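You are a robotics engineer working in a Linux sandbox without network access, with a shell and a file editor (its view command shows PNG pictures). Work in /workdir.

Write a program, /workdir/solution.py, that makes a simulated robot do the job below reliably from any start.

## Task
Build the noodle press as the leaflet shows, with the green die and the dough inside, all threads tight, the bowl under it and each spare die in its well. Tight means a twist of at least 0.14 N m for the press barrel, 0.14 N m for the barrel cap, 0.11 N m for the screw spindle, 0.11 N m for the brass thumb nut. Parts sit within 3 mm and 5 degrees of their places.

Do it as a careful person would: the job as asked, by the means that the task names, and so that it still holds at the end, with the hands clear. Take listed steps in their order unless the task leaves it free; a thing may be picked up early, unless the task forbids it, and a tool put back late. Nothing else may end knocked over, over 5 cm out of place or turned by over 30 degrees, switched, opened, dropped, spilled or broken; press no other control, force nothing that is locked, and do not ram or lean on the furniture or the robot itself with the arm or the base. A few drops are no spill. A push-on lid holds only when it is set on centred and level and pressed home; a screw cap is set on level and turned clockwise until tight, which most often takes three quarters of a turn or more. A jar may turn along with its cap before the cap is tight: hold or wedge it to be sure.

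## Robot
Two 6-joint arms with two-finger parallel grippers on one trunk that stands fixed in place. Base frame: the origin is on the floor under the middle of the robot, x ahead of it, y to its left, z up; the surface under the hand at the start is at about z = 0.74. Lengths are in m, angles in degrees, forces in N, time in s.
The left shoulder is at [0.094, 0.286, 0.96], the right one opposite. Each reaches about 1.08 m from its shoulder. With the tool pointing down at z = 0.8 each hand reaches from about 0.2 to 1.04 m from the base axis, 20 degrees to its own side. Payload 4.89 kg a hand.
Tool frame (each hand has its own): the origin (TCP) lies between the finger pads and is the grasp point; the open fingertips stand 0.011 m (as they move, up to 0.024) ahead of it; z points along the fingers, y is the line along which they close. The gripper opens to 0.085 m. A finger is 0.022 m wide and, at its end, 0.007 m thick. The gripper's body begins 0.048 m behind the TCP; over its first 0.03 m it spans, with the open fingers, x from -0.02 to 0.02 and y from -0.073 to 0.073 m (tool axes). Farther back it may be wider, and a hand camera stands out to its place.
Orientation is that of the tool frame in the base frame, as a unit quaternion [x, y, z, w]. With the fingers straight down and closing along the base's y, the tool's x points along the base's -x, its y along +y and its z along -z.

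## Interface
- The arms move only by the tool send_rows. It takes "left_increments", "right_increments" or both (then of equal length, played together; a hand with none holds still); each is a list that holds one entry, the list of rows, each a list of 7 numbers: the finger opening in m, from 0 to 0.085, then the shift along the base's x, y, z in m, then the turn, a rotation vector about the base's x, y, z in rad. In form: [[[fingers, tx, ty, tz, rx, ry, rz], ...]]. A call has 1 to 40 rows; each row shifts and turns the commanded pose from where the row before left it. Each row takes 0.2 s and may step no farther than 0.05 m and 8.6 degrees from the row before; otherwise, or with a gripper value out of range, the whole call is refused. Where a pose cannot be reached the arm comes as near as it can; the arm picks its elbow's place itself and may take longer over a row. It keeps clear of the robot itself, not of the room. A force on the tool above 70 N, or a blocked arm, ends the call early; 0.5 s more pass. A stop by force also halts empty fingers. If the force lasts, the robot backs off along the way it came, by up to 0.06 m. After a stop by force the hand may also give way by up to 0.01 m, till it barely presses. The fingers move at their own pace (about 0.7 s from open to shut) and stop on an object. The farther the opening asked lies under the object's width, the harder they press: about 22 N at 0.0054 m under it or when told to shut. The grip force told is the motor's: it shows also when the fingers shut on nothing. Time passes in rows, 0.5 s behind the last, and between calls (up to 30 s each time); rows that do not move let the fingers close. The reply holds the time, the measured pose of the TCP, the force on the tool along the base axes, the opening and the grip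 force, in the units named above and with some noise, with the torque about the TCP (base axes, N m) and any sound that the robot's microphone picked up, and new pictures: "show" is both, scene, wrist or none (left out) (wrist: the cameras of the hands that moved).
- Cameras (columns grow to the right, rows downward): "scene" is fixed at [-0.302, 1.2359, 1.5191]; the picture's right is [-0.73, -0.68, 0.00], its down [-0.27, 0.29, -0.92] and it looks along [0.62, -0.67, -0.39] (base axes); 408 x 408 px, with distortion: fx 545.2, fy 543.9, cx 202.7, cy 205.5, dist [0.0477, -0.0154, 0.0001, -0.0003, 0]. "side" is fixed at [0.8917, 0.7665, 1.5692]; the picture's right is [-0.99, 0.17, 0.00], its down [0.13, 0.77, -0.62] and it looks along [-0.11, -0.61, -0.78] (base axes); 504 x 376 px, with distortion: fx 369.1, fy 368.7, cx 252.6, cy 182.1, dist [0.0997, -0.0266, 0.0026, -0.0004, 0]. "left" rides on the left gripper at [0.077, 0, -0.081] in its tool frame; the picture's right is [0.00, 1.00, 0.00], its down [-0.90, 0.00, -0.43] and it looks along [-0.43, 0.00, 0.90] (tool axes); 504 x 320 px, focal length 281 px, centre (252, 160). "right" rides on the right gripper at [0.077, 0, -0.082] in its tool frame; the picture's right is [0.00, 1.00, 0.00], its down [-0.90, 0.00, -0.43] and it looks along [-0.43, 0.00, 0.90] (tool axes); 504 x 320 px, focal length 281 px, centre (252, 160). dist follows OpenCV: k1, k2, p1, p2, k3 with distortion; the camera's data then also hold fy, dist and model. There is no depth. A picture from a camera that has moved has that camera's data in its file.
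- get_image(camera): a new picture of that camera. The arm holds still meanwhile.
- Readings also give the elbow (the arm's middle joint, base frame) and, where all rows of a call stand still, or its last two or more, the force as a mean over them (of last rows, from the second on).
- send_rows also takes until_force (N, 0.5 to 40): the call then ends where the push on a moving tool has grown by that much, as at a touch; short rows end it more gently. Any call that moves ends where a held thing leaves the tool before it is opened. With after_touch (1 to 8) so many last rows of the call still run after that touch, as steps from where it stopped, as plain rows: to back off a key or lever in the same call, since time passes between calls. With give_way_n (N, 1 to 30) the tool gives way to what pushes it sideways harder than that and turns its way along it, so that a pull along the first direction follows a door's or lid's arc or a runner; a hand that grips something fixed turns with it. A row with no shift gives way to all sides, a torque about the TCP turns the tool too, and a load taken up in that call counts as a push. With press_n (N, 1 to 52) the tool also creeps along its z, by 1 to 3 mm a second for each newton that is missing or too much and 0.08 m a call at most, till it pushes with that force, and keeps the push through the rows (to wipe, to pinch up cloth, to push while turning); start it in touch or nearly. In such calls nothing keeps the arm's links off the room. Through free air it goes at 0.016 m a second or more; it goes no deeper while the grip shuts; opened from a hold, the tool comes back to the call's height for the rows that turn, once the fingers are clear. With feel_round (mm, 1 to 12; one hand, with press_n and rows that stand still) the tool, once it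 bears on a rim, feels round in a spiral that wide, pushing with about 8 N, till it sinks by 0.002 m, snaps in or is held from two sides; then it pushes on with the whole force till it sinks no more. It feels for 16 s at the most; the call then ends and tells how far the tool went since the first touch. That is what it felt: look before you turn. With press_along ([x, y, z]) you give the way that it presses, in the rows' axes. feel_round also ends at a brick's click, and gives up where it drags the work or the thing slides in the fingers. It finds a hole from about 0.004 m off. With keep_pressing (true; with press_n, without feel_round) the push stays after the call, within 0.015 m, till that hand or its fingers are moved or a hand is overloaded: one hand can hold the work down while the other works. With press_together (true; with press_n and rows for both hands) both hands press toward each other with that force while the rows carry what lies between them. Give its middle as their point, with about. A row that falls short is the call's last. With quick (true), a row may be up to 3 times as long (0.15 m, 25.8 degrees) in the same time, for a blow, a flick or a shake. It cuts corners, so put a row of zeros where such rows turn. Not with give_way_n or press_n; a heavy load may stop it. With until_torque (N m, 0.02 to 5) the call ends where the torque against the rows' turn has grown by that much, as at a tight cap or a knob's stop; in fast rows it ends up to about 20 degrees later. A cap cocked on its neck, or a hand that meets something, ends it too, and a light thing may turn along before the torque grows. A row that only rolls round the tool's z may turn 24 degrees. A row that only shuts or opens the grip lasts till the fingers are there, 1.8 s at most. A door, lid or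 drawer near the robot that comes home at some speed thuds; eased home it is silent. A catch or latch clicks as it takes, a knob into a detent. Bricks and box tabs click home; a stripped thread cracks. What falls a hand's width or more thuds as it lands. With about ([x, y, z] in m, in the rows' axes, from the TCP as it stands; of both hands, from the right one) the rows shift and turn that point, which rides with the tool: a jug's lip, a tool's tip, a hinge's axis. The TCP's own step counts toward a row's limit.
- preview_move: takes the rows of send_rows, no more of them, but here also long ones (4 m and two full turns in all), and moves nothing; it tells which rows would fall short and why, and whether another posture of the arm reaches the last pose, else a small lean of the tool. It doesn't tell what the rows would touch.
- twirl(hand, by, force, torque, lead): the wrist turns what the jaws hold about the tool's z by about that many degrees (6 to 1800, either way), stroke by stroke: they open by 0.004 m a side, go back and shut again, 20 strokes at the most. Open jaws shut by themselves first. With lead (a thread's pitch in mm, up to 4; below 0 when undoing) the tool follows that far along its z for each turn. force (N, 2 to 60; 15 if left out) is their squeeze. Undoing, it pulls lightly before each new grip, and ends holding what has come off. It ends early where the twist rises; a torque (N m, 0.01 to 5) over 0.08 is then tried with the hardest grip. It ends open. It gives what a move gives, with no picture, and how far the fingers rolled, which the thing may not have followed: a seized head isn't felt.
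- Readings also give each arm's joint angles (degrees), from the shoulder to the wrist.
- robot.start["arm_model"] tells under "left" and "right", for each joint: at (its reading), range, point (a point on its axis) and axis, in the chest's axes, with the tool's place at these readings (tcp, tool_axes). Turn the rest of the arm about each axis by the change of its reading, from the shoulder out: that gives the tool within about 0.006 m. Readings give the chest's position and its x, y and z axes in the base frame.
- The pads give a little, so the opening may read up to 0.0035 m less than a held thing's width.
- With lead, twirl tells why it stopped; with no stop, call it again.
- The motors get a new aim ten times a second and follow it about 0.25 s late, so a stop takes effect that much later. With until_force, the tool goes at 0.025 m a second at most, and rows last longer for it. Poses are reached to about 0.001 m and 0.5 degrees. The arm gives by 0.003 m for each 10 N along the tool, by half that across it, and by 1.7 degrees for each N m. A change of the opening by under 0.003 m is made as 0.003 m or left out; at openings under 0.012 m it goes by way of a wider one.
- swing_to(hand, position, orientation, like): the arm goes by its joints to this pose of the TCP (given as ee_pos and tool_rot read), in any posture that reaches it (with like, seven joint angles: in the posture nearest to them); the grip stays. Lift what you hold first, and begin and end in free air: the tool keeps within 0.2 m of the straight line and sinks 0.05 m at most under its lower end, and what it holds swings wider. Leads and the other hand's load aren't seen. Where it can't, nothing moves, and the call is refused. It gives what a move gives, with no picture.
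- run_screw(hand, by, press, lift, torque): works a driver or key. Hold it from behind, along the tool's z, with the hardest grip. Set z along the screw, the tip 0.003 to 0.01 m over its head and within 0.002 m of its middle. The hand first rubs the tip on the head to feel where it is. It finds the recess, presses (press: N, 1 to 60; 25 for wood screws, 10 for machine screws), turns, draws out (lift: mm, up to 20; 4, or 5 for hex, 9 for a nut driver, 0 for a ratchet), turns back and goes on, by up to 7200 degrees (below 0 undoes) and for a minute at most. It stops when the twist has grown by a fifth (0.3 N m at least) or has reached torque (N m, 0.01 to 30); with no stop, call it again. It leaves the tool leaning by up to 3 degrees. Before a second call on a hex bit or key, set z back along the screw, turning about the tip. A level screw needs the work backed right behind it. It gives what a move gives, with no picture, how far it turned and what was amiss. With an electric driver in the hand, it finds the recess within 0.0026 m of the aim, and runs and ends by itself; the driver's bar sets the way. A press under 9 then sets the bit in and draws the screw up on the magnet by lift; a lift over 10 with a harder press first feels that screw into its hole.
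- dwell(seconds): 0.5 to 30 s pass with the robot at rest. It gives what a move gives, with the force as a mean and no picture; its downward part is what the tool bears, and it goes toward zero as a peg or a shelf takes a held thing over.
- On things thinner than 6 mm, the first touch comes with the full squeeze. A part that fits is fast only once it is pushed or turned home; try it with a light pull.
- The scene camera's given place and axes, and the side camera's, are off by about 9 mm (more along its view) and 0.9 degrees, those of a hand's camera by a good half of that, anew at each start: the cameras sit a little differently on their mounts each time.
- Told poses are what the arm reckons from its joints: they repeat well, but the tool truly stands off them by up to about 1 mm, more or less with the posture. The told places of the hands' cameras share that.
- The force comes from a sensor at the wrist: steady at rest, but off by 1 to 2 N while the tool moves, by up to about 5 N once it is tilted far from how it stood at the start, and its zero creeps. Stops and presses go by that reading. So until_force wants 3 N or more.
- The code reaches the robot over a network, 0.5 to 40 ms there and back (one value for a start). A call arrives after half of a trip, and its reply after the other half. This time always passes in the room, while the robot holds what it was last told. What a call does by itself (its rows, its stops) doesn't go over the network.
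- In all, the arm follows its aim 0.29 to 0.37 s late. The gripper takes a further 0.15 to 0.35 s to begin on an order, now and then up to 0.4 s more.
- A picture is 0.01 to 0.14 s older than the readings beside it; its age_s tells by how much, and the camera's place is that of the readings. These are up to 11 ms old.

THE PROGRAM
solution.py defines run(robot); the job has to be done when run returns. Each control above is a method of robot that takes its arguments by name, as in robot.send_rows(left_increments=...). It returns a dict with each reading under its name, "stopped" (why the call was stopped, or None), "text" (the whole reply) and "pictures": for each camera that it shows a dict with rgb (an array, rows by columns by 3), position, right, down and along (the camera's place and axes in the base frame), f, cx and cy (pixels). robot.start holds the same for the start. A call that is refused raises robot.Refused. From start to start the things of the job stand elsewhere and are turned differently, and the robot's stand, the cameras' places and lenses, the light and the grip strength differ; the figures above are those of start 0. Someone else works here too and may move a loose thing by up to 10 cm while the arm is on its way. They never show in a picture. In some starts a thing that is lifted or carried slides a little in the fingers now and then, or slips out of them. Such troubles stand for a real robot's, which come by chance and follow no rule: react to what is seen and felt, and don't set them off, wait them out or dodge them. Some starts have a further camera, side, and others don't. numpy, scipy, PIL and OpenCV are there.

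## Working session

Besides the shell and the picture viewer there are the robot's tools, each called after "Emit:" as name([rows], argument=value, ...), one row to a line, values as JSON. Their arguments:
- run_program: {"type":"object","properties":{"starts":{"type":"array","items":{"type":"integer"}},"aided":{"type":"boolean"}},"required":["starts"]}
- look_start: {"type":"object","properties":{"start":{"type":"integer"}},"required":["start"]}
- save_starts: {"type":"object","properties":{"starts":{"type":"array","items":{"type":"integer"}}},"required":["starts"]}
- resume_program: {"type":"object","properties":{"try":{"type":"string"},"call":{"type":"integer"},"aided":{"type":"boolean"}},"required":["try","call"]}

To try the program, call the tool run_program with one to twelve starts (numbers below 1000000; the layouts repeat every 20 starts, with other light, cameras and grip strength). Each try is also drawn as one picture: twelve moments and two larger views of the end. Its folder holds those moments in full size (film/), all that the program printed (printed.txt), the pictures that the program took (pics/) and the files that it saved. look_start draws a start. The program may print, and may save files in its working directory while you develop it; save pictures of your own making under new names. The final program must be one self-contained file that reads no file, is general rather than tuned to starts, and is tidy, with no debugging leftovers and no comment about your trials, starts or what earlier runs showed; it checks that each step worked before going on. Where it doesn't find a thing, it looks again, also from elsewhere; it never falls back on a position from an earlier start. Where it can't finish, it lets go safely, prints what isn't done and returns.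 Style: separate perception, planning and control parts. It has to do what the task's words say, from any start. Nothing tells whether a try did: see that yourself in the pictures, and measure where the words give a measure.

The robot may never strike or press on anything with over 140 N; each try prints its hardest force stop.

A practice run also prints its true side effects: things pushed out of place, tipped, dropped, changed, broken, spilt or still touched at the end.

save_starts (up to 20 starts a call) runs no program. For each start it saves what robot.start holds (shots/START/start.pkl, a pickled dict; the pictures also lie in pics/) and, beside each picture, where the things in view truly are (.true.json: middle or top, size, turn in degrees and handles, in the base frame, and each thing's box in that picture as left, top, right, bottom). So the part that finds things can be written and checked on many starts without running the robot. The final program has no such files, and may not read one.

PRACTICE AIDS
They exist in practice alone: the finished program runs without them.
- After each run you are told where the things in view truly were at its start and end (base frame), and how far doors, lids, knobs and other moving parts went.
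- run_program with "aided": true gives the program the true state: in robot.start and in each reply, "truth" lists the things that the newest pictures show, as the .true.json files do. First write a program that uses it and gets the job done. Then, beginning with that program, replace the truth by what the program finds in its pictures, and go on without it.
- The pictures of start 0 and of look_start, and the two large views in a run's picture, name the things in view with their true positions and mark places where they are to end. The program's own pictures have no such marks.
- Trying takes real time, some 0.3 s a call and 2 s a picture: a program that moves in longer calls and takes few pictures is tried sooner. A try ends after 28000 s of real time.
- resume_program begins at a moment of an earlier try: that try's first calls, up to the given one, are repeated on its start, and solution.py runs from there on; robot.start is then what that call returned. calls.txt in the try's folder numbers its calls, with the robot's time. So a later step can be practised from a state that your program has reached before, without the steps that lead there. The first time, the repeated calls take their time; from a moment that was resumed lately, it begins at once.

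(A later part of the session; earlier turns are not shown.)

View /workdir/view/stand_shift2.png

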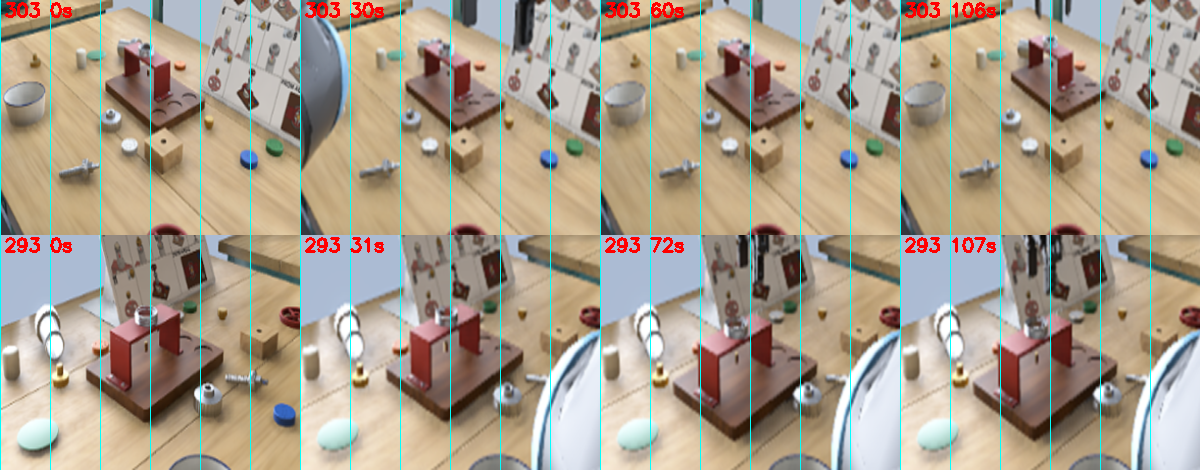

